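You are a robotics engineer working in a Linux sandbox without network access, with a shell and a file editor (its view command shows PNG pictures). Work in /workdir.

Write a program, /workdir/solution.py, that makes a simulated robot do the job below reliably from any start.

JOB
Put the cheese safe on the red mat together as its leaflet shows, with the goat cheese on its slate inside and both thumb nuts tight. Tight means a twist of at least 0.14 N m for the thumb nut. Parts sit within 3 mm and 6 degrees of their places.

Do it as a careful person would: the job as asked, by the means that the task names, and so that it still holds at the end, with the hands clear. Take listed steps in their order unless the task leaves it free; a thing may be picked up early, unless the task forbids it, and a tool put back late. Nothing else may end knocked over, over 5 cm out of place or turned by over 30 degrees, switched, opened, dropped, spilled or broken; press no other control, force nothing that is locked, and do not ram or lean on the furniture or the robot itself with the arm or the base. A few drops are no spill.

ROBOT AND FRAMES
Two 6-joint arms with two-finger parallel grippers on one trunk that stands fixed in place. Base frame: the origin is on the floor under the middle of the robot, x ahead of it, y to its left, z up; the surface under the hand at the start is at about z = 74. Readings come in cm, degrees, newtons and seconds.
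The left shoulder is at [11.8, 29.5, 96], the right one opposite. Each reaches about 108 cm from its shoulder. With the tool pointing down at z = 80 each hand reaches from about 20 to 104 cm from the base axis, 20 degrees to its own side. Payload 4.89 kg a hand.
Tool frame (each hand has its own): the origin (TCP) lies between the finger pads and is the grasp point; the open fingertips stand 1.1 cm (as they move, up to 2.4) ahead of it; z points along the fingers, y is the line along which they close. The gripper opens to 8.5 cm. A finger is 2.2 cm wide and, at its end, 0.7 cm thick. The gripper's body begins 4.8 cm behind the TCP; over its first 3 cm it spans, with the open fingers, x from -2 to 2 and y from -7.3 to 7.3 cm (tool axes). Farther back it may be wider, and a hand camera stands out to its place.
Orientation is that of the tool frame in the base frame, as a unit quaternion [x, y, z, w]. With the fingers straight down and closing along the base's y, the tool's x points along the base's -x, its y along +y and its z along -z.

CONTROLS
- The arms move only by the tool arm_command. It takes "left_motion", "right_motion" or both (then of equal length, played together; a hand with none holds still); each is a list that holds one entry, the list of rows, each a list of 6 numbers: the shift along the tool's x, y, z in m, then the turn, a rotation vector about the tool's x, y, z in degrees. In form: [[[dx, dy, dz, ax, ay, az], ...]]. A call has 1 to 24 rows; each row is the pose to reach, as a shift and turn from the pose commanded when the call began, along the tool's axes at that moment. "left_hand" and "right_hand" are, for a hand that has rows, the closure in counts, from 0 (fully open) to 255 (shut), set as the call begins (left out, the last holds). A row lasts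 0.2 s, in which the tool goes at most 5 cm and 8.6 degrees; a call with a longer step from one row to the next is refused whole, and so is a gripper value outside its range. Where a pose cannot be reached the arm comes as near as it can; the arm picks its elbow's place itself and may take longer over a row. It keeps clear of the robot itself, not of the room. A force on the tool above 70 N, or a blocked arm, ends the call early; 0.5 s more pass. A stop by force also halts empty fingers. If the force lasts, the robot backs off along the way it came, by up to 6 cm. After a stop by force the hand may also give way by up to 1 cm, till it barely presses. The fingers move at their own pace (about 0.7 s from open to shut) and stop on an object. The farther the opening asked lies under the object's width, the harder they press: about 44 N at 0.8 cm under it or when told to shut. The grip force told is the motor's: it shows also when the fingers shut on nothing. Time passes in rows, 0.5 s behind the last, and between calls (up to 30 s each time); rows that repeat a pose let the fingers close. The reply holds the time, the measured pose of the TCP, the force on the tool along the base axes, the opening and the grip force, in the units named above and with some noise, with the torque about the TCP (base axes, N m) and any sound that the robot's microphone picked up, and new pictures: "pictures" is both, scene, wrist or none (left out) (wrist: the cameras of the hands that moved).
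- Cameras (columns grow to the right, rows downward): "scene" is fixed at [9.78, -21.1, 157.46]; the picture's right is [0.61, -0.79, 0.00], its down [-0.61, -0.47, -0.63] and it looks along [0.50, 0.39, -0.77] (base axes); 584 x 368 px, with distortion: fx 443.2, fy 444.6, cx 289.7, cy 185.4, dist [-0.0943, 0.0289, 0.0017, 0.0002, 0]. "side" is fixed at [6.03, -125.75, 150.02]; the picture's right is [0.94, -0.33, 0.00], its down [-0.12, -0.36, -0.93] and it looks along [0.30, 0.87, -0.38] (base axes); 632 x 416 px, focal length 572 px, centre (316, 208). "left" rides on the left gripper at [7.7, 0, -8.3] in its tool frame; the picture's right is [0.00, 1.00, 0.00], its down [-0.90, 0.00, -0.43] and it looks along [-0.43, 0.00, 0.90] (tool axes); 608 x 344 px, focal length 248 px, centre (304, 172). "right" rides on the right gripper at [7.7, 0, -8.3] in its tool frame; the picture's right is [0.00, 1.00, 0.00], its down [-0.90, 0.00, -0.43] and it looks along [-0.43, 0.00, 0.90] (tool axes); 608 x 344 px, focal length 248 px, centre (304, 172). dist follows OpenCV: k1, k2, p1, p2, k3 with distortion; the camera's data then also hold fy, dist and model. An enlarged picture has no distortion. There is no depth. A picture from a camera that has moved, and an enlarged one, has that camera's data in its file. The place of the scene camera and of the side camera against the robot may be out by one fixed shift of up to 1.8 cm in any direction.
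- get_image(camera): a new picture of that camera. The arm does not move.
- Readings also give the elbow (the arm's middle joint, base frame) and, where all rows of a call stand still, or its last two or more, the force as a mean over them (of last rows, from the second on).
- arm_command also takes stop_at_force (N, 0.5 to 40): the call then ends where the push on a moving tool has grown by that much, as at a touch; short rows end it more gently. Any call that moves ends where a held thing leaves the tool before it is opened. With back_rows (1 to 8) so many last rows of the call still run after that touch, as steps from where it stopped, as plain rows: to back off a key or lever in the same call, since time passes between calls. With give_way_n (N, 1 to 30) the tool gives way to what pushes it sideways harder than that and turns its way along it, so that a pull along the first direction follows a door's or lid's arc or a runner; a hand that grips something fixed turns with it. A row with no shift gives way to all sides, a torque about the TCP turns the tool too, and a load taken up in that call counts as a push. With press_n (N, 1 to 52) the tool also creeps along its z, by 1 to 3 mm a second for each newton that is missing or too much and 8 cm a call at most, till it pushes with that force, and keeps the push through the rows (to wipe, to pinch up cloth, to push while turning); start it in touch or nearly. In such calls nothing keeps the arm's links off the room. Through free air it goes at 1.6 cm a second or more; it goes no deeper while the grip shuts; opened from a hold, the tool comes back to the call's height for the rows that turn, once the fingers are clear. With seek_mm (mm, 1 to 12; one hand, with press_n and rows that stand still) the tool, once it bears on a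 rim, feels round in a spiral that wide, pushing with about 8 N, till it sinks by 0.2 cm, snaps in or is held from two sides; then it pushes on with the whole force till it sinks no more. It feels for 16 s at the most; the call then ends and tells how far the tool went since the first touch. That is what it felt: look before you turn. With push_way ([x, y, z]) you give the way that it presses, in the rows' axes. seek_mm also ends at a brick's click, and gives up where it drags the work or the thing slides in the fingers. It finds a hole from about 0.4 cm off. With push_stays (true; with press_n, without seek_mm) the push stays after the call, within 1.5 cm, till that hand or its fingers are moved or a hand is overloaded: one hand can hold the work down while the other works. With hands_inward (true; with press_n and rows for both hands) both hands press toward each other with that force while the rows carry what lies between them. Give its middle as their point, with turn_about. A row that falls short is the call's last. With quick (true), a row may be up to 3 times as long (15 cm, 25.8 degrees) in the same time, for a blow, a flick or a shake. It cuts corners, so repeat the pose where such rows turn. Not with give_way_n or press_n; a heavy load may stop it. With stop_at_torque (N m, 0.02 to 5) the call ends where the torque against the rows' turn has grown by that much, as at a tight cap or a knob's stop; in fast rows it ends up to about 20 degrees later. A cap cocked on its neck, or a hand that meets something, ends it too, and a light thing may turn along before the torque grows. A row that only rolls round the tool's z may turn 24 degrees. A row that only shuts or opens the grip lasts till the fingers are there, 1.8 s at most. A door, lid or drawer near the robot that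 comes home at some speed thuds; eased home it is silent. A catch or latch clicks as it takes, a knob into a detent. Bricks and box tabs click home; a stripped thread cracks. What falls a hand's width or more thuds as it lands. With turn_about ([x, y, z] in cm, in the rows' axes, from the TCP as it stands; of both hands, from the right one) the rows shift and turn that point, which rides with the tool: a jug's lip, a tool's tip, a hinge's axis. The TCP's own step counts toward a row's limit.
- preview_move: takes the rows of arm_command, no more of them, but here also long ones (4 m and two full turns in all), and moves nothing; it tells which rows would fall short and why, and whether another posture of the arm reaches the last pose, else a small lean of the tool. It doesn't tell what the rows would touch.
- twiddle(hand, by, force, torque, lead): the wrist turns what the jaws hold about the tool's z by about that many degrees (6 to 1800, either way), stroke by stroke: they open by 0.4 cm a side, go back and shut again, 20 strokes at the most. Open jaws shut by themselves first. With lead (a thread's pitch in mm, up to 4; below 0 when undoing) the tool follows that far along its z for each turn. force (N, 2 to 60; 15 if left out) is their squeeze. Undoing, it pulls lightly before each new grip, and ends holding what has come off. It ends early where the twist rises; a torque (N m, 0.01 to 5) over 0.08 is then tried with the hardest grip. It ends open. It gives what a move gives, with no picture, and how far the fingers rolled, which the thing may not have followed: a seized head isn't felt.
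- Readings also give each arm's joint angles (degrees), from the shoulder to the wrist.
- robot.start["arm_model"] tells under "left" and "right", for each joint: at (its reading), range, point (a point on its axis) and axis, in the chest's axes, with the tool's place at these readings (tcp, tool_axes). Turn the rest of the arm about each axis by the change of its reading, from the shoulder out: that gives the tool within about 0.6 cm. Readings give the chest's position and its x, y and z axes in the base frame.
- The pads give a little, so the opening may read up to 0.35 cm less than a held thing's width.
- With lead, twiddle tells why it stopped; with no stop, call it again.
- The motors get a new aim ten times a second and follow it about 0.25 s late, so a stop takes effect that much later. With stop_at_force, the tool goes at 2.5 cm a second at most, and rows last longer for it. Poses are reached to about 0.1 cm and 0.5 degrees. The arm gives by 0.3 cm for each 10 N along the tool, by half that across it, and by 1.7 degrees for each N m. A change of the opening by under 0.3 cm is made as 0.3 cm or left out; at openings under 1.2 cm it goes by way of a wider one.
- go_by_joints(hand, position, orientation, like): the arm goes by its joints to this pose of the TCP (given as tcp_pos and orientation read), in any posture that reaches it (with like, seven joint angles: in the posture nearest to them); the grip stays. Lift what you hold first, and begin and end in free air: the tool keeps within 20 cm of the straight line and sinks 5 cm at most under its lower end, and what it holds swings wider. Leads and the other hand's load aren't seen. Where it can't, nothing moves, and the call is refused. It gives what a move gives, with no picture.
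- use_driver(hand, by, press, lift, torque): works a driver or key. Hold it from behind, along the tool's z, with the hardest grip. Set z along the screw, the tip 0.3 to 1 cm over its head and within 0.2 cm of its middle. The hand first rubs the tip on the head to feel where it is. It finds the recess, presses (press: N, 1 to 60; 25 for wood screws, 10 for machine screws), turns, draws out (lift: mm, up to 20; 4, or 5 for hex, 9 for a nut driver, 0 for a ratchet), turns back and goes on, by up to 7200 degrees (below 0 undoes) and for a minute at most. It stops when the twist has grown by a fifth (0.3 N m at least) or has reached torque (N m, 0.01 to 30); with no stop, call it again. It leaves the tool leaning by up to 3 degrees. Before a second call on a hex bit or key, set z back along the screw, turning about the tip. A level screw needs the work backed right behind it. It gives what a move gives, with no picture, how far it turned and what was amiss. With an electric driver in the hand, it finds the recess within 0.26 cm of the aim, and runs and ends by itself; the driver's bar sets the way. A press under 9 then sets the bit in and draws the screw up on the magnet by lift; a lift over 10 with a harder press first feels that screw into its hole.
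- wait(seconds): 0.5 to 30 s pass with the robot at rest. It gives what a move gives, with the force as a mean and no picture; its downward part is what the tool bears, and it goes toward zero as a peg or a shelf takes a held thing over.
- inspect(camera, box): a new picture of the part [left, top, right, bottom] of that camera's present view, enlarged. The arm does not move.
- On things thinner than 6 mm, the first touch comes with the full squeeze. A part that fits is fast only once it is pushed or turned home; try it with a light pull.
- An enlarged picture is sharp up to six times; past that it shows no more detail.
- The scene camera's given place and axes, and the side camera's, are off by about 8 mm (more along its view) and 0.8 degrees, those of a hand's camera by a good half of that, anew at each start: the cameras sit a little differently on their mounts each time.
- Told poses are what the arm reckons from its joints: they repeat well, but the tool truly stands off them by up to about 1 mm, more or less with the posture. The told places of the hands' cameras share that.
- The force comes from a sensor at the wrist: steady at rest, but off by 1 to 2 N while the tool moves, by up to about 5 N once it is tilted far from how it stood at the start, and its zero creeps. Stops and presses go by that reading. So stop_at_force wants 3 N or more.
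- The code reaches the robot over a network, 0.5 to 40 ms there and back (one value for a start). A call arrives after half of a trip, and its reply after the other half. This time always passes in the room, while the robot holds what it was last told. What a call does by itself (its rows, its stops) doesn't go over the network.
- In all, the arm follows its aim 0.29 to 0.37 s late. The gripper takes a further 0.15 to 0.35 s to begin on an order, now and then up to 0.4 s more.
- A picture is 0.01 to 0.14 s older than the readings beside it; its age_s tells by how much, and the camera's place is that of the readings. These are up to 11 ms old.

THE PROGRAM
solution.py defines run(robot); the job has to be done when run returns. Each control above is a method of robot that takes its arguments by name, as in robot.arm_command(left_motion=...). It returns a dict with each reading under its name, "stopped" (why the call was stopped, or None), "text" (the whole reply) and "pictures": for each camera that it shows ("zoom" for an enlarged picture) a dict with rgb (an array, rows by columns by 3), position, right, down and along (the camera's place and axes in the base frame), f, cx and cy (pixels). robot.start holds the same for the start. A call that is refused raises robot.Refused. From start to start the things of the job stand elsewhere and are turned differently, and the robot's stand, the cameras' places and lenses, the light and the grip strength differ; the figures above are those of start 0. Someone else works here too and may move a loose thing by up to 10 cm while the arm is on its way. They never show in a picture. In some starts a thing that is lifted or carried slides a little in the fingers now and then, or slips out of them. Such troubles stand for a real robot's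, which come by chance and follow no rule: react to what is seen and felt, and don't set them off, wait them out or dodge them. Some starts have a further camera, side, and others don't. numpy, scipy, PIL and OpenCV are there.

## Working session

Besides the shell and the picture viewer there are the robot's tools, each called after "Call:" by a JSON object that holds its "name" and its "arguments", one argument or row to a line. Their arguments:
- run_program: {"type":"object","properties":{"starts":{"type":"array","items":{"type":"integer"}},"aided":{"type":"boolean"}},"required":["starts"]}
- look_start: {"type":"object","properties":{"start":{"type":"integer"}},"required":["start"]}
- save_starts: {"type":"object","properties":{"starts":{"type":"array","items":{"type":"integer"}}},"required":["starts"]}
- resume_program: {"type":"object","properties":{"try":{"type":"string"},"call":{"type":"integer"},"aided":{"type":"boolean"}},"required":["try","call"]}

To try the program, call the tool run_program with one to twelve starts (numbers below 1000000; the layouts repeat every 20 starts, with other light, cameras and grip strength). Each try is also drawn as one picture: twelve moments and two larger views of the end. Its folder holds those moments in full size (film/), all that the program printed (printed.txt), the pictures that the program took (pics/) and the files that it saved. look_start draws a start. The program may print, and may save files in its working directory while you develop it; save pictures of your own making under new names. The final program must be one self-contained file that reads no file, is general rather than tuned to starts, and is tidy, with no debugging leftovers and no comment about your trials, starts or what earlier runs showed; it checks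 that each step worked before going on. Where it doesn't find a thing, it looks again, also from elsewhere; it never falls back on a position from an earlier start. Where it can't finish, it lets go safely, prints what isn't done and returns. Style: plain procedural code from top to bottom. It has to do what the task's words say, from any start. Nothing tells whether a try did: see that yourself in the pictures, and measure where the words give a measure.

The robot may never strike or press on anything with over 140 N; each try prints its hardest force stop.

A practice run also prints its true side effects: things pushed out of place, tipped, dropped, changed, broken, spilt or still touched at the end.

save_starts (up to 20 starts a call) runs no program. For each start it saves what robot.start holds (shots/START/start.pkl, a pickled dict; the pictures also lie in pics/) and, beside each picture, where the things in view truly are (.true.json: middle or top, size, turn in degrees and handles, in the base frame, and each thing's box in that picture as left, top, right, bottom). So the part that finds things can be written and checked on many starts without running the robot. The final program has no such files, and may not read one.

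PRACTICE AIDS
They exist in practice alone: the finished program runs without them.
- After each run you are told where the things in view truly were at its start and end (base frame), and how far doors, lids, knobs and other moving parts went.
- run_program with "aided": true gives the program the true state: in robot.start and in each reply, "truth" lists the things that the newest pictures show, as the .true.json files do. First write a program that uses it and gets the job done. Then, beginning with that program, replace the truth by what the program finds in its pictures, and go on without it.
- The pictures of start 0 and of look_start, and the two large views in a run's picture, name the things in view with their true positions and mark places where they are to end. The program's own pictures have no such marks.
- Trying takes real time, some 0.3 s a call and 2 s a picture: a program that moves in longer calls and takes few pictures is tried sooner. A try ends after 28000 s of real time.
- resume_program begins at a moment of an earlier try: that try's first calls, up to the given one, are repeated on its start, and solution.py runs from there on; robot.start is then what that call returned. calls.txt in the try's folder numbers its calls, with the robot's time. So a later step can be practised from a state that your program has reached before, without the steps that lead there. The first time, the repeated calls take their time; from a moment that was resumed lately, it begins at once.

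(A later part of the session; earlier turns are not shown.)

Call:
{"name": "run_program", "arguments": {
  "starts": [68,69,70,71,72,73,74,75,76,77,78,79]
}}

```text
start 68: the program ran to its end; ended at 1157 s after 459 calls; force stops 0; side effects: none; picture: runs/066_start68/film.png
truly, at the start (base frame, cm): cheese safe frame middle [63.4, -4.4, 79.7], turned -84.0 degrees; cheese slate middle [73.9, -29.6, 74.6], turned -85.0 degrees; goat cheese box middle [78.1, -7.7, 75.4], turned 12.0 degrees; gauze panel middle [48.4, 11.1, 78.7], turned -83.0 degrees; gauze panel middle [52.6, 11.7, 78.7], turned -83.0 degrees; gauze panel middle [56.8, 12.2, 78.7], turned -83.0 degrees; gauze panel middle [60.9, 12.8, 78.7], turned -83.0 degrees; cheese safe roof middle [55.2, -26.8, 75.6], turned 165.0 degrees; thumb nut middle [76.2, -20.8, 74.8], turned 52.0 degrees; thumb nut middle [73.9, 0.9, 74.8], turned 98.0 degrees; small valve middle [62.0, 30.0, 77.7], turned -40.0 degrees; small valve middle [56.0, 30.0, 77.7], turned -125.0 degrees; transformer cover middle [73.0, 28.5, 76.3], turned -90.0 degrees; short valve holder middle [59.0, 30.0, 74.8], turned -90.0 degrees; control knob middle [62.5, 23.7, 74.9], turned -130.0 degrees; control knob middle [56.0, 23.7, 74.9], turned -30.0 degrees
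truly, at the end (base frame, cm): cheese safe frame middle [63.3, -4.6, 79.7], turned -85.0 degrees; cheese slate middle [63.3, -4.6, 75.4], turned -85.0 degrees; goat cheese box middle [63.3, -4.6, 77.5], turned 48.0 degrees; gauze panel middle [63.8, -9.8, 79.4], turned -175.0 degrees; gauze panel middle [58.1, -5.1, 79.4], turned -85.0 degrees; gauze panel middle [62.9, 0.6, 79.4], turned 5.0 degrees; gauze panel middle [68.5, -4.1, 79.4], turned -85.0 degrees; cheese safe roof middle [63.3, -4.7, 85.4], turned -175.0 degrees; thumb nut middle [69.1, -9.5, 85.5], turned 38.0 degrees; thumb nut middle [57.4, 0.3, 85.5], turned -114.0 degrees; grinding cone middle [57.0, -45.0, 74.9], turned -90.0 degrees; small valve middle [56.0, 30.0, 77.7], turned -125.0 degrees; valve amplifier middle [62.5, 45.0, 78.3], turned -90.0 degrees; grinder spring middle [59.0, -38.5, 75.0], turned -90.0 degrees; grinder spindle middle [62.0, -55.0, 80.7], turned -90.0 degrees; grinding ring middle [57.0, -65.0, 74.9], turned -90.0 degrees
1152 The cheese safe is together and both thumb nuts are tight.

start 69: the program ran to its end; ended at 1213 s after 484 calls; force stops 0; side effects: none; picture: runs/066_start69/film.png
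truly, at the start (base frame, cm): cheese safe frame middle [57.1, 3.2, 79.7], turned -99.0 degrees; cheese slate middle [71.7, 7.8, 74.6], turned -144.0 degrees; goat cheese box middle [68.1, -10.2, 75.4], turned 3.0 degrees; gauze panel middle [56.9, 21.0, 78.7], turned -86.0 degrees; gauze panel middle [61.1, 21.3, 78.7], turned -86.0 degrees; gauze panel middle [65.3, 21.6, 78.7], turned -86.0 degrees; gauze panel middle [69.5, 22.0, 78.7], turned -86.0 degrees; cheese safe roof middle [38.0, -11.5, 75.6], turned -168.0 degrees; thumb nut middle [48.3, 17.0, 74.8], turned -1.0 degrees; thumb nut middle [62.6, -16.2, 74.8], turned -119.0 degrees; small valve middle [57.0, 40.0, 77.7], turned -40.0 degrees; small valve middle [51.0, 40.0, 77.7], turned -125.0 degrees; grinder body middle [64.0, -33.5, 78.3], turned -90.0 degrees; transformer cover middle [68.0, 38.5, 76.3], turned -90.0 degrees; valve amplifier middle [57.5, 55.0, 78.3], turned -90.0 degrees; short valve holder middle [54.0, 40.0, 74.8], turned -90.0 degrees
truly, at the end (base frame, cm): cheese safe frame middle [56.9, 3.3, 79.7], turned -99.0 degrees; cheese slate middle [56.9, 3.4, 75.4], turned 171.0 degrees; goat cheese box middle [57.0, 3.3, 77.5], turned -17.0 degrees; gauze panel middle [56.1, -1.8, 79.4], turned -9.0 degrees; gauze panel middle [57.7, 8.5, 79.4], turned -9.0 degrees; gauze panel middle [51.8, 4.1, 79.4], turned -99.0 degrees; gauze panel middle [62.1, 2.5, 79.4], turned -99.0 degrees; cheese safe roof middle [57.0, 3.4, 85.4], turned -99.0 degrees; thumb nut middle [52.4, 9.5, 85.5], turned 0.0 degrees; thumb nut middle [61.4, -2.8, 85.5], turned -140.0 degrees; small valve middle [51.0, 40.0, 77.7], turned -125.0 degrees; grinding ring middle [52.0, -55.0, 74.9], turned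 -90.0 degrees; small valve middle [57.0, 40.0, 77.7], turned -40.0 degrees; grinder spindle middle [57.0, -45.0, 80.7], turned -90.0 degrees; valve amplifier middle [57.5, 55.0, 78.3], turned -90.0 degrees; short valve holder middle [54.0, 40.0, 74.8], turned -90.0 degrees
1209 The cheese safe is together and both thumb nuts are tight.

start 70: the program ran to its end; ended at 1214 s after 488 calls; force stops 0; side effects: none; picture: runs/066_start70/film.png
truly, at the start (base frame, cm): cheese safe frame middle [66.8, -11.0, 79.7], turned 101.0 degrees; cheese slate middle [68.8, -29.1, 74.6], turned 164.0 degrees; goat cheese box middle [61.6, -40.9, 75.4], turned -96.0 degrees; gauze panel middle [42.1, 7.0, 78.7], turned -107.0 degrees; gauze panel middle [46.1, 5.9, 78.7], turned -107.0 degrees; gauze panel middle [50.2, 4.7, 78.7], turned -107.0 degrees; gauze panel middle [54.2, 3.5, 78.7], turned -107.0 degrees; cheese safe roof middle [48.5, -31.9, 75.6], turned -173.0 degrees; thumb nut middle [43.3, -13.1, 74.8], turned -58.0 degrees; thumb nut middle [62.0, 11.1, 74.8], turned -113.0 degrees; grinder spring middle [54.0, -43.5, 75.0], turned -90.0 degrees; grinding cone middle [52.0, -50.0, 74.9], turned -90.0 degrees; grinder body middle [64.0, -48.5, 78.3], turned -90.0 degrees; small valve middle [57.0, 25.0, 77.7], turned -40.0 degrees; small valve middle [51.0, 25.0, 77.7], turned -125.0 degrees; control knob middle [51.0, 18.7, 74.9], turned -30.0 degrees
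truly, at the end (base frame, cm): cheese safe frame middle [66.7, -10.9, 79.7], turned 101.0 degrees; cheese slate middle [66.7, -10.9, 75.4], turned -169.0 degrees; goat cheese box middle [66.7, -11.0, 77.5], turned 20.0 degrees; gauze panel middle [61.6, -11.9, 79.4], turned -79.0 degrees; gauze panel middle [71.9, -9.9, 79.4], turned -79.0 degrees; gauze panel middle [65.7, -5.8, 79.4], turned -169.0 degrees; gauze panel middle [67.7, -16.0, 79.4], turned -169.0 degrees; cheese safe roof middle [66.7, -11.0, 85.4], turned -169.0 degrees; thumb nut middle [73.0, -15.2, 85.5], turned -77.0 degrees; thumb nut middle [60.4, -6.6, 85.5], turned -92.0 degrees; grinding cone middle [52.0, -50.0, 74.9], turned -90.0 degrees; grinder spring middle [54.0, -43.5, 75.0], turned -90.0 degrees; valve amplifier middle [57.5, 40.0, 78.3], turned -90.0 degrees; grinder spindle middle [57.0, -60.0, 80.7], turned -90.0 degrees; grinder body middle [64.0, -48.5, 78.3], turned -90.0 degrees; long valve holder middle [58.5, 56.5, 74.8], turned -90.0 degrees
1209 The cheese safe is together and both thumb nuts are tight.

start 71: the program ran to its end; ended at 1227 s after 461 calls; force stops 0; side effects: none; picture: runs/066_start71/film.png
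truly, at the start (base frame, cm): cheese safe frame middle [72.3, 2.8, 79.7], turned -100.0 degrees; cheese slate middle [85.5, -22.3, 74.6], turned -55.0 degrees; goat cheese box middle [85.3, 6.9, 75.4], turned 34.0 degrees; gauze panel middle [73.0, 22.3, 78.7], turned -81.0 degrees; gauze panel middle [77.1, 22.9, 78.7], turned -81.0 degrees; gauze panel middle [81.3, 23.6, 78.7], turned -81.0 degrees; gauze panel middle [85.4, 24.3, 78.7], turned -81.0 degrees; cheese safe roof middle [53.0, -10.1, 75.6], turned 74.0 degrees; thumb nut middle [48.4, 15.3, 74.8], turned -87.0 degrees; thumb nut middle [56.4, 7.2, 74.8], turned 156.0 degrees; small valve middle [72.0, 40.0, 77.7], turned -40.0 degrees; small valve middle [66.0, 40.0, 77.7], turned -125.0 degrees; control knob middle [72.5, 33.7, 74.9], turned -130.0 degrees; short valve holder middle [69.0, 40.0, 74.8], turned -90.0 degrees; control knob middle [66.0, 33.7, 74.9], turned -30.0 degrees; transformer cover middle [83.0, 38.5, 76.3], turned -90.0 degrees
truly, at the end (base frame, cm): cheese safe frame middle [72.0, 2.9, 79.7], turned -101.0 degrees; cheese slate middle [72.0, 2.9, 75.4], turned -11.0 degrees; goat cheese box middle [72.1, 2.9, 77.5], turned 70.0 degrees; gauze panel middle [77.2, 1.9, 79.4], turned -101.0 degrees; gauze panel middle [66.9, 3.8, 79.4], turned -101.0 degrees; gauze panel middle [73.1, 8.0, 79.4], turned -11.0 degrees; gauze panel middle [71.0, -2.3, 79.4], turned -11.0 degrees; cheese safe roof middle [72.1, 2.9, 85.4], turned 79.0 degrees; thumb nut middle [67.8, 9.2, 85.5], turned -78.0 degrees; thumb nut middle [76.3, -3.5, 85.5], turned 103.0 degrees; small valve middle [66.0, 40.0, 77.7], turned -125.0 degrees; grinding ring middle [67.0, -55.0, 74.9], turned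 -90.0 degrees; control knob middle [66.0, 33.7, 74.9], turned -30.0 degrees; grinding cone middle [67.0, -35.0, 74.9], turned -90.0 degrees; short valve holder middle [69.0, 40.0, 74.8], turned -90.0 degrees; small valve middle [72.0, 40.0, 77.7], turned -40.0 degrees
1222 The cheese safe is together and both thumb nuts are tight.

start 72: the program ran to its end; ended at 1195 s after 471 calls; force stops 0; side effects: none; picture: runs/066_start72/film.png
truly, at the start (base frame, cm): cheese safe frame middle [58.4, 0.4, 79.7], turned -82.0 degrees; cheese slate middle [67.9, -28.0, 74.6], turned -102.0 degrees; goat cheese box middle [64.6, -14.6, 75.4], turned 71.0 degrees; gauze panel middle [53.1, 18.2, 78.7], turned -98.0 degrees; gauze panel middle [57.3, 17.6, 78.7], turned -98.0 degrees; gauze panel middle [61.4, 17.0, 78.7], turned -98.0 degrees; gauze panel middle [65.6, 16.4, 78.7], turned -98.0 degrees; cheese safe roof middle [45.2, -17.3, 75.6], turned 52.0 degrees; thumb nut middle [72.3, 19.8, 74.8], turned 126.0 degrees; thumb nut middle [73.9, -2.9, 74.8], turned 102.0 degrees; small valve middle [56.0, 35.0, 77.7], turned -125.0 degrees; small valve middle [62.0, 35.0, 77.7], turned -40.0 degrees; control knob middle [56.0, 28.7, 74.9], turned -30.0 degrees; control knob middle [62.5, 28.7, 74.9], turned -130.0 degrees; short valve holder middle [59.0, 35.0, 74.8], turned -90.0 degrees; grinder body middle [69.0, -38.5, 78.3], turned -90.0 degrees
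truly, at the end (base frame, cm): cheese safe frame middle [58.1, 0.1, 79.7], turned -84.0 degrees; cheese slate middle [58.0, 0.1, 75.4], turned 6.0 degrees; goat cheese box middle [58.0, 0.1, 77.5], turned 37.0 degrees; gauze panel middle [58.6, -5.1, 79.4], turned 6.0 degrees; gauze panel middle [52.9, -0.5, 79.4], turned -84.0 degrees; gauze panel middle [57.5, 5.4, 79.4], turned 6.0 degrees; gauze panel middle [63.2, 0.7, 79.4], turned -84.0 degrees; cheese safe roof middle [58.1, 0.1, 85.4], turned 6.0 degrees; thumb nut middle [52.1, 4.9, 85.5], turned 143.0 degrees; thumb nut middle [64.0, -4.7, 85.5], turned 51.0 degrees; small valve middle [56.0, 35.0, 77.7], turned -125.0 degrees; grinding cone middle [57.0, -40.0, 74.9], turned -90.0 degrees; grinding ring middle [57.0, -60.0, 74.9], turned -90.0 degrees; grinder spindle middle [62.0, -50.0, 80.7], turned -90.0 degrees; valve amplifier middle [62.5, 50.0, 78.3], turned -90.0 degrees; small valve middle [62.0, 35.0, 77.7], turned -40.0 degrees
1190 The cheese safe is together and both thumb nuts are tight.

start 73: the program ran to its end; ended at 2027 s after 782 calls; force stops 0; side effects: none; picture: runs/066_start73/film.png
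truly, at the start (base frame, cm): cheese safe frame middle [60.9, 4.8, 79.7], turned -92.0 degrees; cheese slate middle [72.1, -20.9, 74.6], turned -33.0 degrees; goat cheese box middle [48.3, -27.3, 75.4], turned 15.0 degrees; gauze panel middle [44.8, 20.9, 78.7], turned -99.0 degrees; gauze panel middle [49.0, 20.2, 78.7], turned -99.0 degrees; gauze panel middle [53.1, 19.6, 78.7], turned -99.0 degrees; gauze panel middle [57.3, 19.0, 78.7], turned -99.0 degrees; cheese safe roof middle [39.1, -12.4, 75.6], turned 153.0 degrees; thumb nut middle [66.7, -12.2, 74.8], turned -109.0 degrees; thumb nut middle [38.0, 16.4, 74.8], turned -13.0 degrees; transformer cover middle [68.0, 38.5, 76.3], turned -90.0 degrees; small valve middle [57.0, 40.0, 77.7], turned -40.0 degrees; control knob middle [57.5, 33.7, 74.9], turned -130.0 degrees; small valve middle [51.0, 40.0, 77.7], turned -125.0 degrees; short valve holder middle [54.0, 40.0, 74.8], turned -90.0 degrees; control knob middle [51.0, 33.7, 74.9], turned -30.0 degrees
truly, at the end (base frame, cm): cheese safe frame middle [61.0, 4.8, 79.7], turned -91.0 degrees; cheese slate middle [61.0, 4.8, 75.4], turned -1.0 degrees; goat cheese box middle [61.1, 4.9, 77.5], turned 24.0 degrees; gauze panel middle [61.1, 10.0, 79.4], turned -1.0 degrees; gauze panel middle [60.9, -0.5, 79.4], turned -1.0 degrees; gauze panel middle [55.8, 5.0, 79.4], turned -91.0 degrees; gauze panel middle [66.3, 4.7, 79.4], turned -91.0 degrees; cheese safe roof middle [61.0, 4.8, 85.4], turned 179.0 degrees; thumb nut middle [66.3, -0.7, 85.5], turned -135.0 degrees; thumb nut middle [55.8, 10.3, 85.5], turned 4.0 degrees; small valve middle [51.0, 40.0, 77.7], turned -125.0 degrees; grinding ring middle [52.0, -55.0, 74.9], turned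 -90.0 degrees; small valve middle [57.0, 40.0, 77.7], turned -40.0 degrees; grinder spindle middle [57.0, -45.0, 80.7], turned -90.0 degrees; valve amplifier middle [57.5, 55.0, 78.3], turned -90.0 degrees; short valve holder middle [54.0, 40.0, 74.8], turned -90.0 degrees
219 Setback: the cheese is not where it seemed to be
449 STOP 449.3 stopped in row 5 (left hand): the held thing left the tool; the commanded pose is now the measured one [53.18, 19.53, 93.94]
449 Setback: the panel slipped out of the fingers
786 STOP 786.1 stopped in row 6 (left hand): the held thing left the tool; the commanded pose is now the measured one [48.92, 20.16, 93.97]
786 Setback: the panel slipped out of the fingers
1067 Setback: the left hand was stopped on its way
2023 The cheese safe is together and both thumb nuts are tight.

start 74: the program ran to its end; ended at 1313 s after 513 calls; force stops 0; side effects: none; picture: runs/066_start74/film.png
truly, at the start (base frame, cm): cheese safe frame middle [59.0, -7.1, 79.7], turned -90.0 degrees; cheese slate middle [70.5, -27.0, 74.6], turned 151.0 degrees; goat cheese box middle [42.4, -21.4, 75.4], turned -119.0 degrees; gauze panel middle [56.8, 7.5, 78.7], turned -89.0 degrees; gauze panel middle [61.0, 7.6, 78.7], turned -89.0 degrees; gauze panel middle [65.2, 7.6, 78.7], turned -89.0 degrees; gauze panel middle [69.4, 7.6, 78.7], turned -89.0 degrees; cheese safe roof middle [57.4, -23.7, 75.6], turned -93.0 degrees; thumb nut middle [73.0, -7.2, 74.8], turned 46.0 degrees; thumb nut middle [46.7, -5.2, 74.8], turned -76.0 degrees; grinder body middle [64.0, -43.5, 78.3], turned -90.0 degrees; grinder spring middle [54.0, -38.5, 75.0], turned -90.0 degrees; grinding cone middle [52.0, -45.0, 74.9], turned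 -90.0 degrees; grinder spindle middle [57.0, -55.0, 80.7], turned -90.0 degrees; small valve middle [57.0, 30.0, 77.7], turned -40.0 degrees; small valve middle [51.0, 30.0, 77.7], turned -125.0 degrees
truly, at the end (base frame, cm): cheese safe frame middle [59.0, -6.9, 79.7], turned -90.0 degrees; cheese slate middle [59.0, -7.0, 75.4], turned 180.0 degrees; goat cheese box middle [59.0, -7.0, 77.5], turned -129.0 degrees; gauze panel middle [59.0, -12.2, 79.4], turned 180.0 degrees; gauze panel middle [64.3, -7.0, 79.4], turned -90.0 degrees; gauze panel middle [59.0, -1.7, 79.4], turned 0.0 degrees; gauze panel middle [53.8, -7.0, 79.4], turned -90.0 degrees; cheese safe roof middle [59.1, -7.0, 85.4], turned -90.0 degrees; thumb nut middle [64.4, -12.3, 85.5], turned -89.0 degrees; thumb nut middle [53.6, -1.5, 85.5], turned -88.0 degrees; grinding cone middle [52.0, -45.0, 74.9], turned -90.0 degrees; valve amplifier middle [57.5, 45.0, 78.3], turned -90.0 degrees; small valve middle [51.0, 30.0, 77.7], turned -125.0 degrees; grinder spring middle [54.0, -38.5, 75.0], turned -90.0 degrees; grinder spindle middle [57.0, -55.0, 80.7], turned -90.0 degrees; grinder body middle [64.0, -43.5, 78.3], turned -90.0 degrees
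919 Setback: the thumb nut is not where it seemed to be
1308 The cheese safe is together and both thumb nuts are tight.

start 75: the program ran to its end; ended at 1286 s after 513 calls; force stops 0; side effects: none; picture: runs/066_start75/film.png
truly, at the start (base frame, cm): cheese safe frame middle [56.5, 4.8, 79.7], turned -98.0 degrees; cheese slate middle [70.9, 16.0, 74.6], turned 29.0 degrees; goat cheese box middle [69.0, 4.8, 75.4], turned 104.0 degrees; gauze panel middle [44.9, 21.7, 78.7], turned -79.0 degrees; gauze panel middle [49.0, 22.5, 78.7], turned -79.0 degrees; gauze panel middle [53.1, 23.3, 78.7], turned -79.0 degrees; gauze panel middle [57.3, 24.1, 78.7], turned -79.0 degrees; cheese safe roof middle [39.0, -12.8, 75.6], turned -103.0 degrees; thumb nut middle [71.4, -6.8, 74.8], turned 177.0 degrees; thumb nut middle [60.1, -7.4, 74.8], turned 144.0 degrees; transformer cover middle [68.0, 38.5, 76.3], turned -90.0 degrees; small valve middle [57.0, 40.0, 77.7], turned -40.0 degrees; control knob middle [57.5, 33.7, 74.9], turned -130.0 degrees; small valve middle [51.0, 40.0, 77.7], turned -125.0 degrees; short valve holder middle [54.0, 40.0, 74.8], turned -90.0 degrees; leaflet middle [88.4, 55.0, 87.3], turned -90.0 degrees
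truly, at the end (base frame, cm): cheese safe frame middle [56.6, 4.9, 79.7], turned -101.0 degrees; cheese slate middle [56.6, 4.9, 75.4], turned 79.0 degrees; goat cheese box middle [56.5, 4.9, 77.5], turned -176.0 degrees; gauze panel middle [51.4, 5.9, 79.4], turned -101.0 degrees; gauze panel middle [55.6, -0.2, 79.4], turned -11.0 degrees; gauze panel middle [57.6, 10.1, 79.4], turned -11.0 degrees; gauze panel middle [61.8, 3.9, 79.4], turned -101.0 degrees; cheese safe roof middle [56.6, 4.9, 85.4], turned -101.0 degrees; thumb nut middle [52.3, 11.2, 85.5], turned -138.0 degrees; thumb nut middle [60.9, -1.4, 85.5], turned 14.0 degrees; small valve middle [51.0, 40.0, 77.7], turned -125.0 degrees; grinding ring middle [52.0, -55.0, 74.9], turned -90.0 degrees; small valve middle [57.0, 40.0, 77.7], turned -40.0 degrees; grinder spindle middle [57.0, -45.0, 80.7], turned -90.0 degrees; valve amplifier middle [57.5, 55.0, 78.3], turned -90.0 degrees; short valve holder middle [54.0, 40.0, 74.8], turned -90.0 degrees
213 Setback: the cheese is not where it seemed to be
1281 The cheese safe is together and both thumb nuts are tight.

start 76: the program ran to its end; ended at 2883 s after 1425 calls; force stops 0; side effects: none; picture: runs/066_start76/film.png
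truly, at the start (base frame, cm): cheese safe frame middle [83.7, 1.4, 79.7], turned -2.0 degrees; cheese slate middle [79.1, -19.7, 74.6], turned 36.0 degrees; goat cheese box middle [83.5, -30.0, 75.4], turned -137.0 degrees; gauze panel middle [55.0, 10.3, 78.7], turned -85.0 degrees; gauze panel middle [59.2, 10.7, 78.7], turned -85.0 degrees; gauze panel middle [63.4, 11.1, 78.7], turned -85.0 degrees; gauze panel middle [67.5, 11.5, 78.7], turned -85.0 degrees; cheese safe roof middle [61.9, -17.5, 75.6], turned 48.0 degrees; thumb nut middle [74.4, 13.4, 74.8], turned -3.0 degrees; thumb nut middle [71.4, -2.3, 74.8], turned -89.0 degrees; small valve middle [66.0, 35.0, 77.7], turned -125.0 degrees; small valve middle [72.0, 35.0, 77.7], turned -40.0 degrees; control knob middle [66.0, 28.7, 74.9], turned -30.0 degrees; short valve holder middle [69.0, 35.0, 74.8], turned -90.0 degrees; control knob middle [72.5, 28.7, 74.9], turned -130.0 degrees; valve amplifier middle [72.5, 50.0, 78.3], turned -90.0 degrees
truly, at the end (base frame, cm): cheese safe frame middle [84.0, 0.7, 79.7], turned -7.0 degrees; cheese slate middle [84.0, 0.6, 75.4], turned -7.0 degrees; goat cheese box middle [84.1, 0.7, 77.5], turned -153.0 degrees; gauze panel middle [78.8, 1.3, 79.4], turned -97.0 degrees; gauze panel middle [84.6, 5.9, 79.4], turned -7.0 degrees; gauze panel middle [83.5, -4.5, 79.4], turned 173.0 degrees; gauze panel middle [89.2, 0.1, 79.4], turned -97.0 degrees; cheese safe roof middle [84.1, 0.7, 85.4], turned 83.0 degrees; thumb nut middle [75.0, 13.4, 74.8], turned 0.0 degrees; thumb nut middle [78.0, -4.1, 85.5], turned -124.0 degrees; small valve middle [66.0, 35.0, 77.7], turned -125.0 degrees; grinding cone middle [67.0, -40.0, 74.9], turned -90.0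 degrees; grinding ring middle [67.0, -60.0, 74.9], turned -90.0 degrees
1092 Setback: the thumb nut does not go into its place
1343 Setback: the thumb nut does not go into its place
1593 Setback: the thumb nut does not go into its place
1845 Setback: the thumb nut does not go into its place
2095 Setback: the thumb nut does not go into its place
2345 Setback: the thumb nut does not go into its place
2598 Setback: the thumb nut does not go into its place
2849 Setback: the thumb nut does not go into its place
2883 Not finished: eight tries at one step failed. Still to be fitted: thumb nut

start 77: the program ran to its end; ended at 1661 s after 616 calls; force stops 0; side effects: none; picture: runs/066_start77/film.png
truly, at the start (base frame, cm): cheese safe frame middle [64.4, 5.7, 79.7], turned -80.0 degrees; cheese slate middle [60.4, -20.4, 74.6], turned 86.0 degrees; goat cheese box middle [75.6, -6.4, 75.4], turned 17.0 degrees; gauze panel middle [50.2, 21.0, 78.7], turned -88.0 degrees; gauze panel middle [54.4, 21.2, 78.7], turned -88.0 degrees; gauze panel middle [58.6, 21.3, 78.7], turned -88.0 degrees; gauze panel middle [62.8, 21.4, 78.7], turned -88.0 degrees; cheese safe roof middle [45.2, -0.8, 75.6], turned 29.0 degrees; thumb nut middle [76.4, 5.0, 74.8], turned -16.0 degrees; thumb nut middle [70.1, 17.1, 74.8], turned 36.0 degrees; small valve middle [62.0, 40.0, 77.7], turned -40.0 degrees; small valve middle [56.0, 40.0, 77.7], turned -125.0 degrees; control knob middle [62.5, 33.7, 74.9], turned -130.0 degrees; control knob middle [56.0, 33.7, 74.9], turned -30.0 degrees; panel holder middle [56.5, 21.2, 74.8], turned -88.0 degrees; short valve holder middle [59.0, 40.0, 74.8], turned -90.0 degrees
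truly, at the end (base frame, cm): cheese safe frame middle [64.3, 5.9, 79.7], turned -81.0 degrees; cheese slate middle [64.3, 5.9, 75.4], turned 99.0 degrees; goat cheese box middle [64.3, 5.9, 77.5], turned 27.0 degrees; gauze panel middle [63.4, 11.0, 79.4], turned 9.0 degrees; gauze panel middle [59.1, 5.0, 79.4], turned -81.0 degrees; gauze panel middle [65.1, 0.7, 79.4], turned 9.0 degrees; gauze panel middle [69.4, 6.7, 79.4], turned -81.0 degrees; cheese safe roof middle [64.3, 5.8, 85.4], turned 99.0 degrees; thumb nut middle [70.5, 1.4, 85.5], turned 151.0 degrees; thumb nut middle [58.1, 10.3, 85.5], turned 102.0 degrees; small valve middle [56.0, 40.0, 77.7], turned -125.0 degrees; grinding ring middle [57.0, -55.0, 74.9], turned -90.0 degrees; small valve middle [62.0, 40.0, 77.7], turned -40.0 degrees; grinder spindle middle [62.0, -45.0, 80.7], turned -90.0 degrees; short valve holder middle [59.0, 40.0, 74.8], turned -90.0 degrees; grinding cone middle [57.0, -35.0, 74.9], turned -90.0 degrees
375 STOP 375.1 stopped in row 14 (left hand): the held thing left the tool; the commanded pose is now the measured one [63.53, 10.97, 97.49]
375 Setback: the panel slipped out of the fingers
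1656 The cheese safe is together and both thumb nuts are tight.

start 78: the program ran to its end; ended at 1245 s after 489 calls; force stops 0; side effects: none; picture: runs/066_start78/film.png
truly, at the start (base frame, cm): cheese safe frame middle [66.8, 4.3, 79.7], turned -92.0 degrees; cheese slate middle [78.6, 2.1, 74.6], turned 162.0 degrees; goat cheese box middle [60.6, -23.2, 75.4], turned -180.0 degrees; gauze panel middle [59.1, 18.6, 78.7], turned -90.0 degrees; gauze panel middle [63.3, 18.6, 78.7], turned -90.0 degrees; gauze panel middle [67.5, 18.6, 78.7], turned -90.0 degrees; gauze panel middle [71.7, 18.6, 78.7], turned -90.0 degrees; cheese safe roof middle [59.0, -11.8, 75.6], turned -90.0 degrees; thumb nut middle [70.0, -19.0, 74.8], turned 46.0 degrees; thumb nut middle [49.4, -13.9, 74.8], turned 154.0 degrees; grinder body middle [69.0, -33.5, 78.3], turned -90.0 degrees; grinder spring middle [59.0, -28.5, 75.0], turned -90.0 degrees; grinding cone middle [57.0, -35.0, 74.9], turned -90.0 degrees; panel holder middle [65.4, 18.6, 74.8], turned -90.0 degrees; grinder spindle middle [62.0, -45.0, 80.7], turned -90.0 degrees; control knob middle [56.0, 33.7, 74.9], turned -30.0 degrees
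truly, at the end (base frame, cm): cheese safe frame middle [66.9, 4.2, 79.7], turned -93.0 degrees; cheese slate middle [66.9, 4.2, 75.4], turned 177.0 degrees; goat cheese box middle [66.9, 4.2, 77.5], turned 107.0 degrees; gauze panel middle [67.2, 9.4, 79.4], turned -3.0 degrees; gauze panel middle [61.7, 4.5, 79.4], turned -93.0 degrees; gauze panel middle [72.1, 3.9, 79.4], turned -93.0 degrees; gauze panel middle [66.6, -1.1, 79.4], turned -3.0 degrees; cheese safe roof middle [66.8, 4.2, 85.4], turned -93.0 degrees; thumb nut middle [71.9, -1.5, 85.5], turned 20.0 degrees; thumb nut middle [61.8, 9.9, 85.5], turned 176.0 degrees; small valve middle [56.0, 40.0, 77.7], turned -125.0 degrees; grinding ring middle [57.0, -55.0, 74.9], turned -90.0 degrees; small valve middle [62.0, 40.0, 77.7], turned -40.0 degrees; grinder spindle middle [62.0, -45.0, 80.7], turned -90.0 degrees; short valve holder middle [59.0, 40.0, 74.8], turned -90.0 degrees; control knob middle [56.0, 33.7, 74.9], turned -30.0 degrees
147 Setback: the slate is not where it seemed to be
1240 The cheese safe is together and both thumb nuts are tight.

start 79: the program ran to its end; ended at 1200 s after 454 calls; force stops 0; side effects: none; picture: runs/066_start79/film.png
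truly, at the start (base frame, cm): cheese safe frame middle [71.0, 8.2, 79.7], turned -112.0 degrees; cheese slate middle [77.7, -12.6, 74.6], turned -176.0 degrees; goat cheese box middle [55.7, 8.3, 75.4], turned -171.0 degrees; gauze panel middle [68.3, 25.7, 78.7], turned -88.0 degrees; gauze panel middle [72.5, 25.9, 78.7], turned -88.0 degrees; gauze panel middle [76.7, 26.1, 78.7], turned -88.0 degrees; gauze panel middle [80.9, 26.2, 78.7], turned -88.0 degrees; cheese safe roof middle [57.0, -11.1, 75.6], turned 96.0 degrees; thumb nut middle [52.5, 23.3, 74.8], turned -75.0 degrees; thumb nut middle [63.0, 24.4, 74.8], turned -157.0 degrees; small valve middle [61.0, 45.0, 77.7], turned -125.0 degrees; small valve middle [67.0, 45.0, 77.7], turned -40.0 degrees; control knob middle [61.0, 38.7, 74.9], turned -30.0 degrees; grinder spring middle [64.0, -23.5, 75.0], turned -90.0 degrees; short valve holder middle [64.0, 45.0, 74.8], turned -90.0 degrees; control knob middle [67.5, 38.7, 74.9], turned -130.0 degrees
truly, at the end (base frame, cm): cheese safe frame middle [70.9, 8.3, 79.7], turned -113.0 degrees; cheese slate middle [70.9, 8.3, 75.4], turned -114.0 degrees; goat cheese box middle [70.9, 8.3, 77.5], turned -135.0 degrees; gauze panel middle [75.7, 6.2, 79.4], turned 67.0 degrees; gauze panel middle [68.8, 3.5, 79.4], turned -23.0 degrees; gauze panel middle [66.1, 10.4, 79.4], turned 67.0 degrees; gauze panel middle [73.0, 13.1, 79.4], turned -23.0 degrees; cheese safe roof middle [70.8, 8.3, 85.4], turned 67.0 degrees; thumb nut middle [68.0, 15.4, 85.5], turned -97.0 degrees; thumb nut middle [73.7, 1.2, 85.5], turned -178.0 degrees; small valve middle [61.0, 45.0, 77.7], turned -125.0 degrees; grinding ring middle [62.0, -50.0, 74.9], turned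 -90.0 degrees; control knob middle [61.0, 38.7, 74.9], turned -30.0 degrees; small valve middle [67.0, 45.0, 77.7], turned -40.0 degrees; short valve holder middle [64.0, 45.0, 74.8], turned -90.0 degrees; grinder spindle middle [67.0, -40.0, 80.7], turned -90.0 degrees
1195 The cheese safe is together and both thumb nuts are tight.
```

```bash
cd /workdir; ls runs | tail -15; grep -n "in hand\|lowered\|^tip\|over stud\|Setback\|Not fin\|sits\|twiddle\|studs" runs/066_start76/log.txt | tail -70
```

```text
063_start67
064_start67
065_start62
066_start68
066_start69
066_start70
066_start71
066_start72
066_start73
066_start74
066_start75
066_start76
066_start77
066_start78
066_start79
439:sits thumb nut [-0.    0.11 -0.1   0.01 -0.06  0.  ] 0.41
444:sits thumb nut [-0.05  0.03  0.65 -0.05 -0.02 -0.  ] 0.29
452:in hand [-0.06 -0.02  0.25  0.1  -0.6   0.  ] 0.91
454:lowered False [ 0.02 -0.02  0.19  0.1  -0.37  0.09]
456:in hand [-0.08 -0.01  0.25  0.18 -0.17  0.  ] 0.94
458:tip [0. 0. 0.] 0.0
460:in hand [-0.08 -0.01  0.27  0.25 -0.47  0.  ] 0.9
462:lowered False [-0.   -0.01  0.21  0.02 -0.14 -0.26]
464:in hand [-0.1  -0.01  0.27  0.31  0.07  0.  ] 0.94
466:tip [0. 0. 0.] 0.0
468:in hand [-0.02 -0.    0.18  0.42 -0.41  0.  ] 0.94
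470:lowered False [ 0.04  0.    0.12  0.17  0.03 -0.25]
472:in hand [-0.02 -0.01  0.18  0.46 -0.5   0.  ] 0.93
474:tip [0. 0. 0.] 0.0
476:in hand [-0.05 -0.    0.22  0.51 -0.36  0.  ] 0.92
478:lowered False [ 0.03  0.05  0.15 -0.18 -0.18  0.33]
480:in hand [-0.06 -0.    0.22  0.55 -0.29  0.  ] 0.94
482:tip [0. 0. 0.] 0.0
484:in hand [-0.05 -0.    0.23  0.57 -0.74 -0.  ] 0.93
486:lowered False [ 0.11  0.05  0.19 -0.03  0.02  0.21]
488:in hand [-0.06 -0.    0.23  0.59 -0.47  0.  ] 0.94
490:tip [0. 0. 0.] 0.0
491:Setback: the thumb nut does not go into its place
499:sits thumb nut [ 0.    0.12 -0.06 -0.12 -0.06  0.  ] 0.4
504:sits thumb nut [ 0.01 -0.   -0.04 -0.02 -0.03 -0.  ] 0.3
512:in hand [-0.1  -0.01  0.09  0.02 -0.6   0.  ] 0.93
514:lowered False [ 0.05 -0.06  0.14 -0.12  0.07  0.18]
516:in hand [-0.09 -0.    0.09  0.06 -0.86  0.  ] 0.92
518:tip [0. 0. 0.] 0.0
520:in hand [-0.13 -0.    0.13  0.11 -0.5   0.  ] 0.93
522:lowered False [ 0.01  0.02  0.17 -0.14  0.05 -0.25]
524:in hand [-0.13 -0.    0.13  0.13 -0.51  0.  ] 0.95
526:tip [0. 0. 0.] 0.0
528:in hand [-0.1   0.    0.09  0.17 -0.65  0.  ] 0.92
530:lowered False [0.02 0.01 0.16 0.13 0.15 0.2 ]
532:in hand [-0.1  -0.    0.09  0.18 -0.78  0.  ] 0.94
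534:tip [0. 0. 0.] 0.0
536:in hand [-0.09 -0.    0.08  0.19 -0.72  0.  ] 0.93
538:lowered False [-0.   -0.05  0.14  0.05 -0.04  0.21]
540:in hand [-0.09 -0.    0.08  0.19 -0.8   0.  ] 0.95
542:tip [0. 0. 0.] 0.0
544:in hand [-0.13 -0.    0.12  0.21 -0.59  0.  ] 0.93
546:lowered False [ 0.07 -0.02  0.17 -0.49 -0.18 -0.23]
548:in hand [-0.12 -0.    0.12  0.21 -0.75  0.  ] 0.95
550:tip [0. 0. 0.] 0.0
551:Setback: the thumb nut does not go into its place
559:sits thumb nut [-0.    0.1  -0.07  0.03 -0.03 -0.  ] 0.43
564:sits thumb nut [ 0.   -0.   -0.02  0.02 -0.03  0.  ] 0.29
572:in hand [-0.09 -0.    0.16  0.05 -0.51  0.  ] 0.9
574:lowered False [ 0.06 -0.03  0.14 -0.19  0.04 -0.  ]
576:in hand [-0.09 -0.    0.16  0.06 -0.62 -0.  ] 0.95
578:tip [0. 0. 0.] 0.0
580:in hand [-0.08 -0.01  0.16  0.04 -0.72 -0.  ] 0.93
582:lowered False [ 0.01 -0.01  0.18  0.35  0.1   0.05]
584:in hand [-0.08 -0.01  0.16  0.04 -0.69 -0.  ] 0.94
586:tip [0. 0. 0.] 0.0
588:in hand [-0.12 -0.    0.2   0.09 -0.26  0.  ] 0.94
590:lowered False [ 0.05  0.03  0.18  0.1  -0.27  0.03]
592:in hand [-0.12 -0.01  0.2   0.11 -0.43  0.  ] 0.96
594:tip [0. 0. 0.] 0.0
596:in hand [-0.11 -0.    0.19  0.12 -0.44  0.  ] 0.93
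598:lowered False [ 0.07 -0.06  0.18 -0.23 -0.11 -0.05]
600:in hand [-0.11 -0.01  0.19  0.13 -0.45  0.  ] 0.95
602:tip [0. 0. 0.] 0.0
604:in hand [-0.11 -0.    0.19  0.14 -0.45  0.  ] 0.9
606:lowered False [-0.   -0.01  0.17  0.25 -0.21  0.07]
608:in hand [-0.11 -0.    0.19  0.15 -0.43  0.  ] 0.94
610:tip [0. 0. 0.] 0.0
611:Setback: the thumb nut does not go into its place
612:Not finished: eight tries at one step failed. Still to be fitted: thumb nut
```

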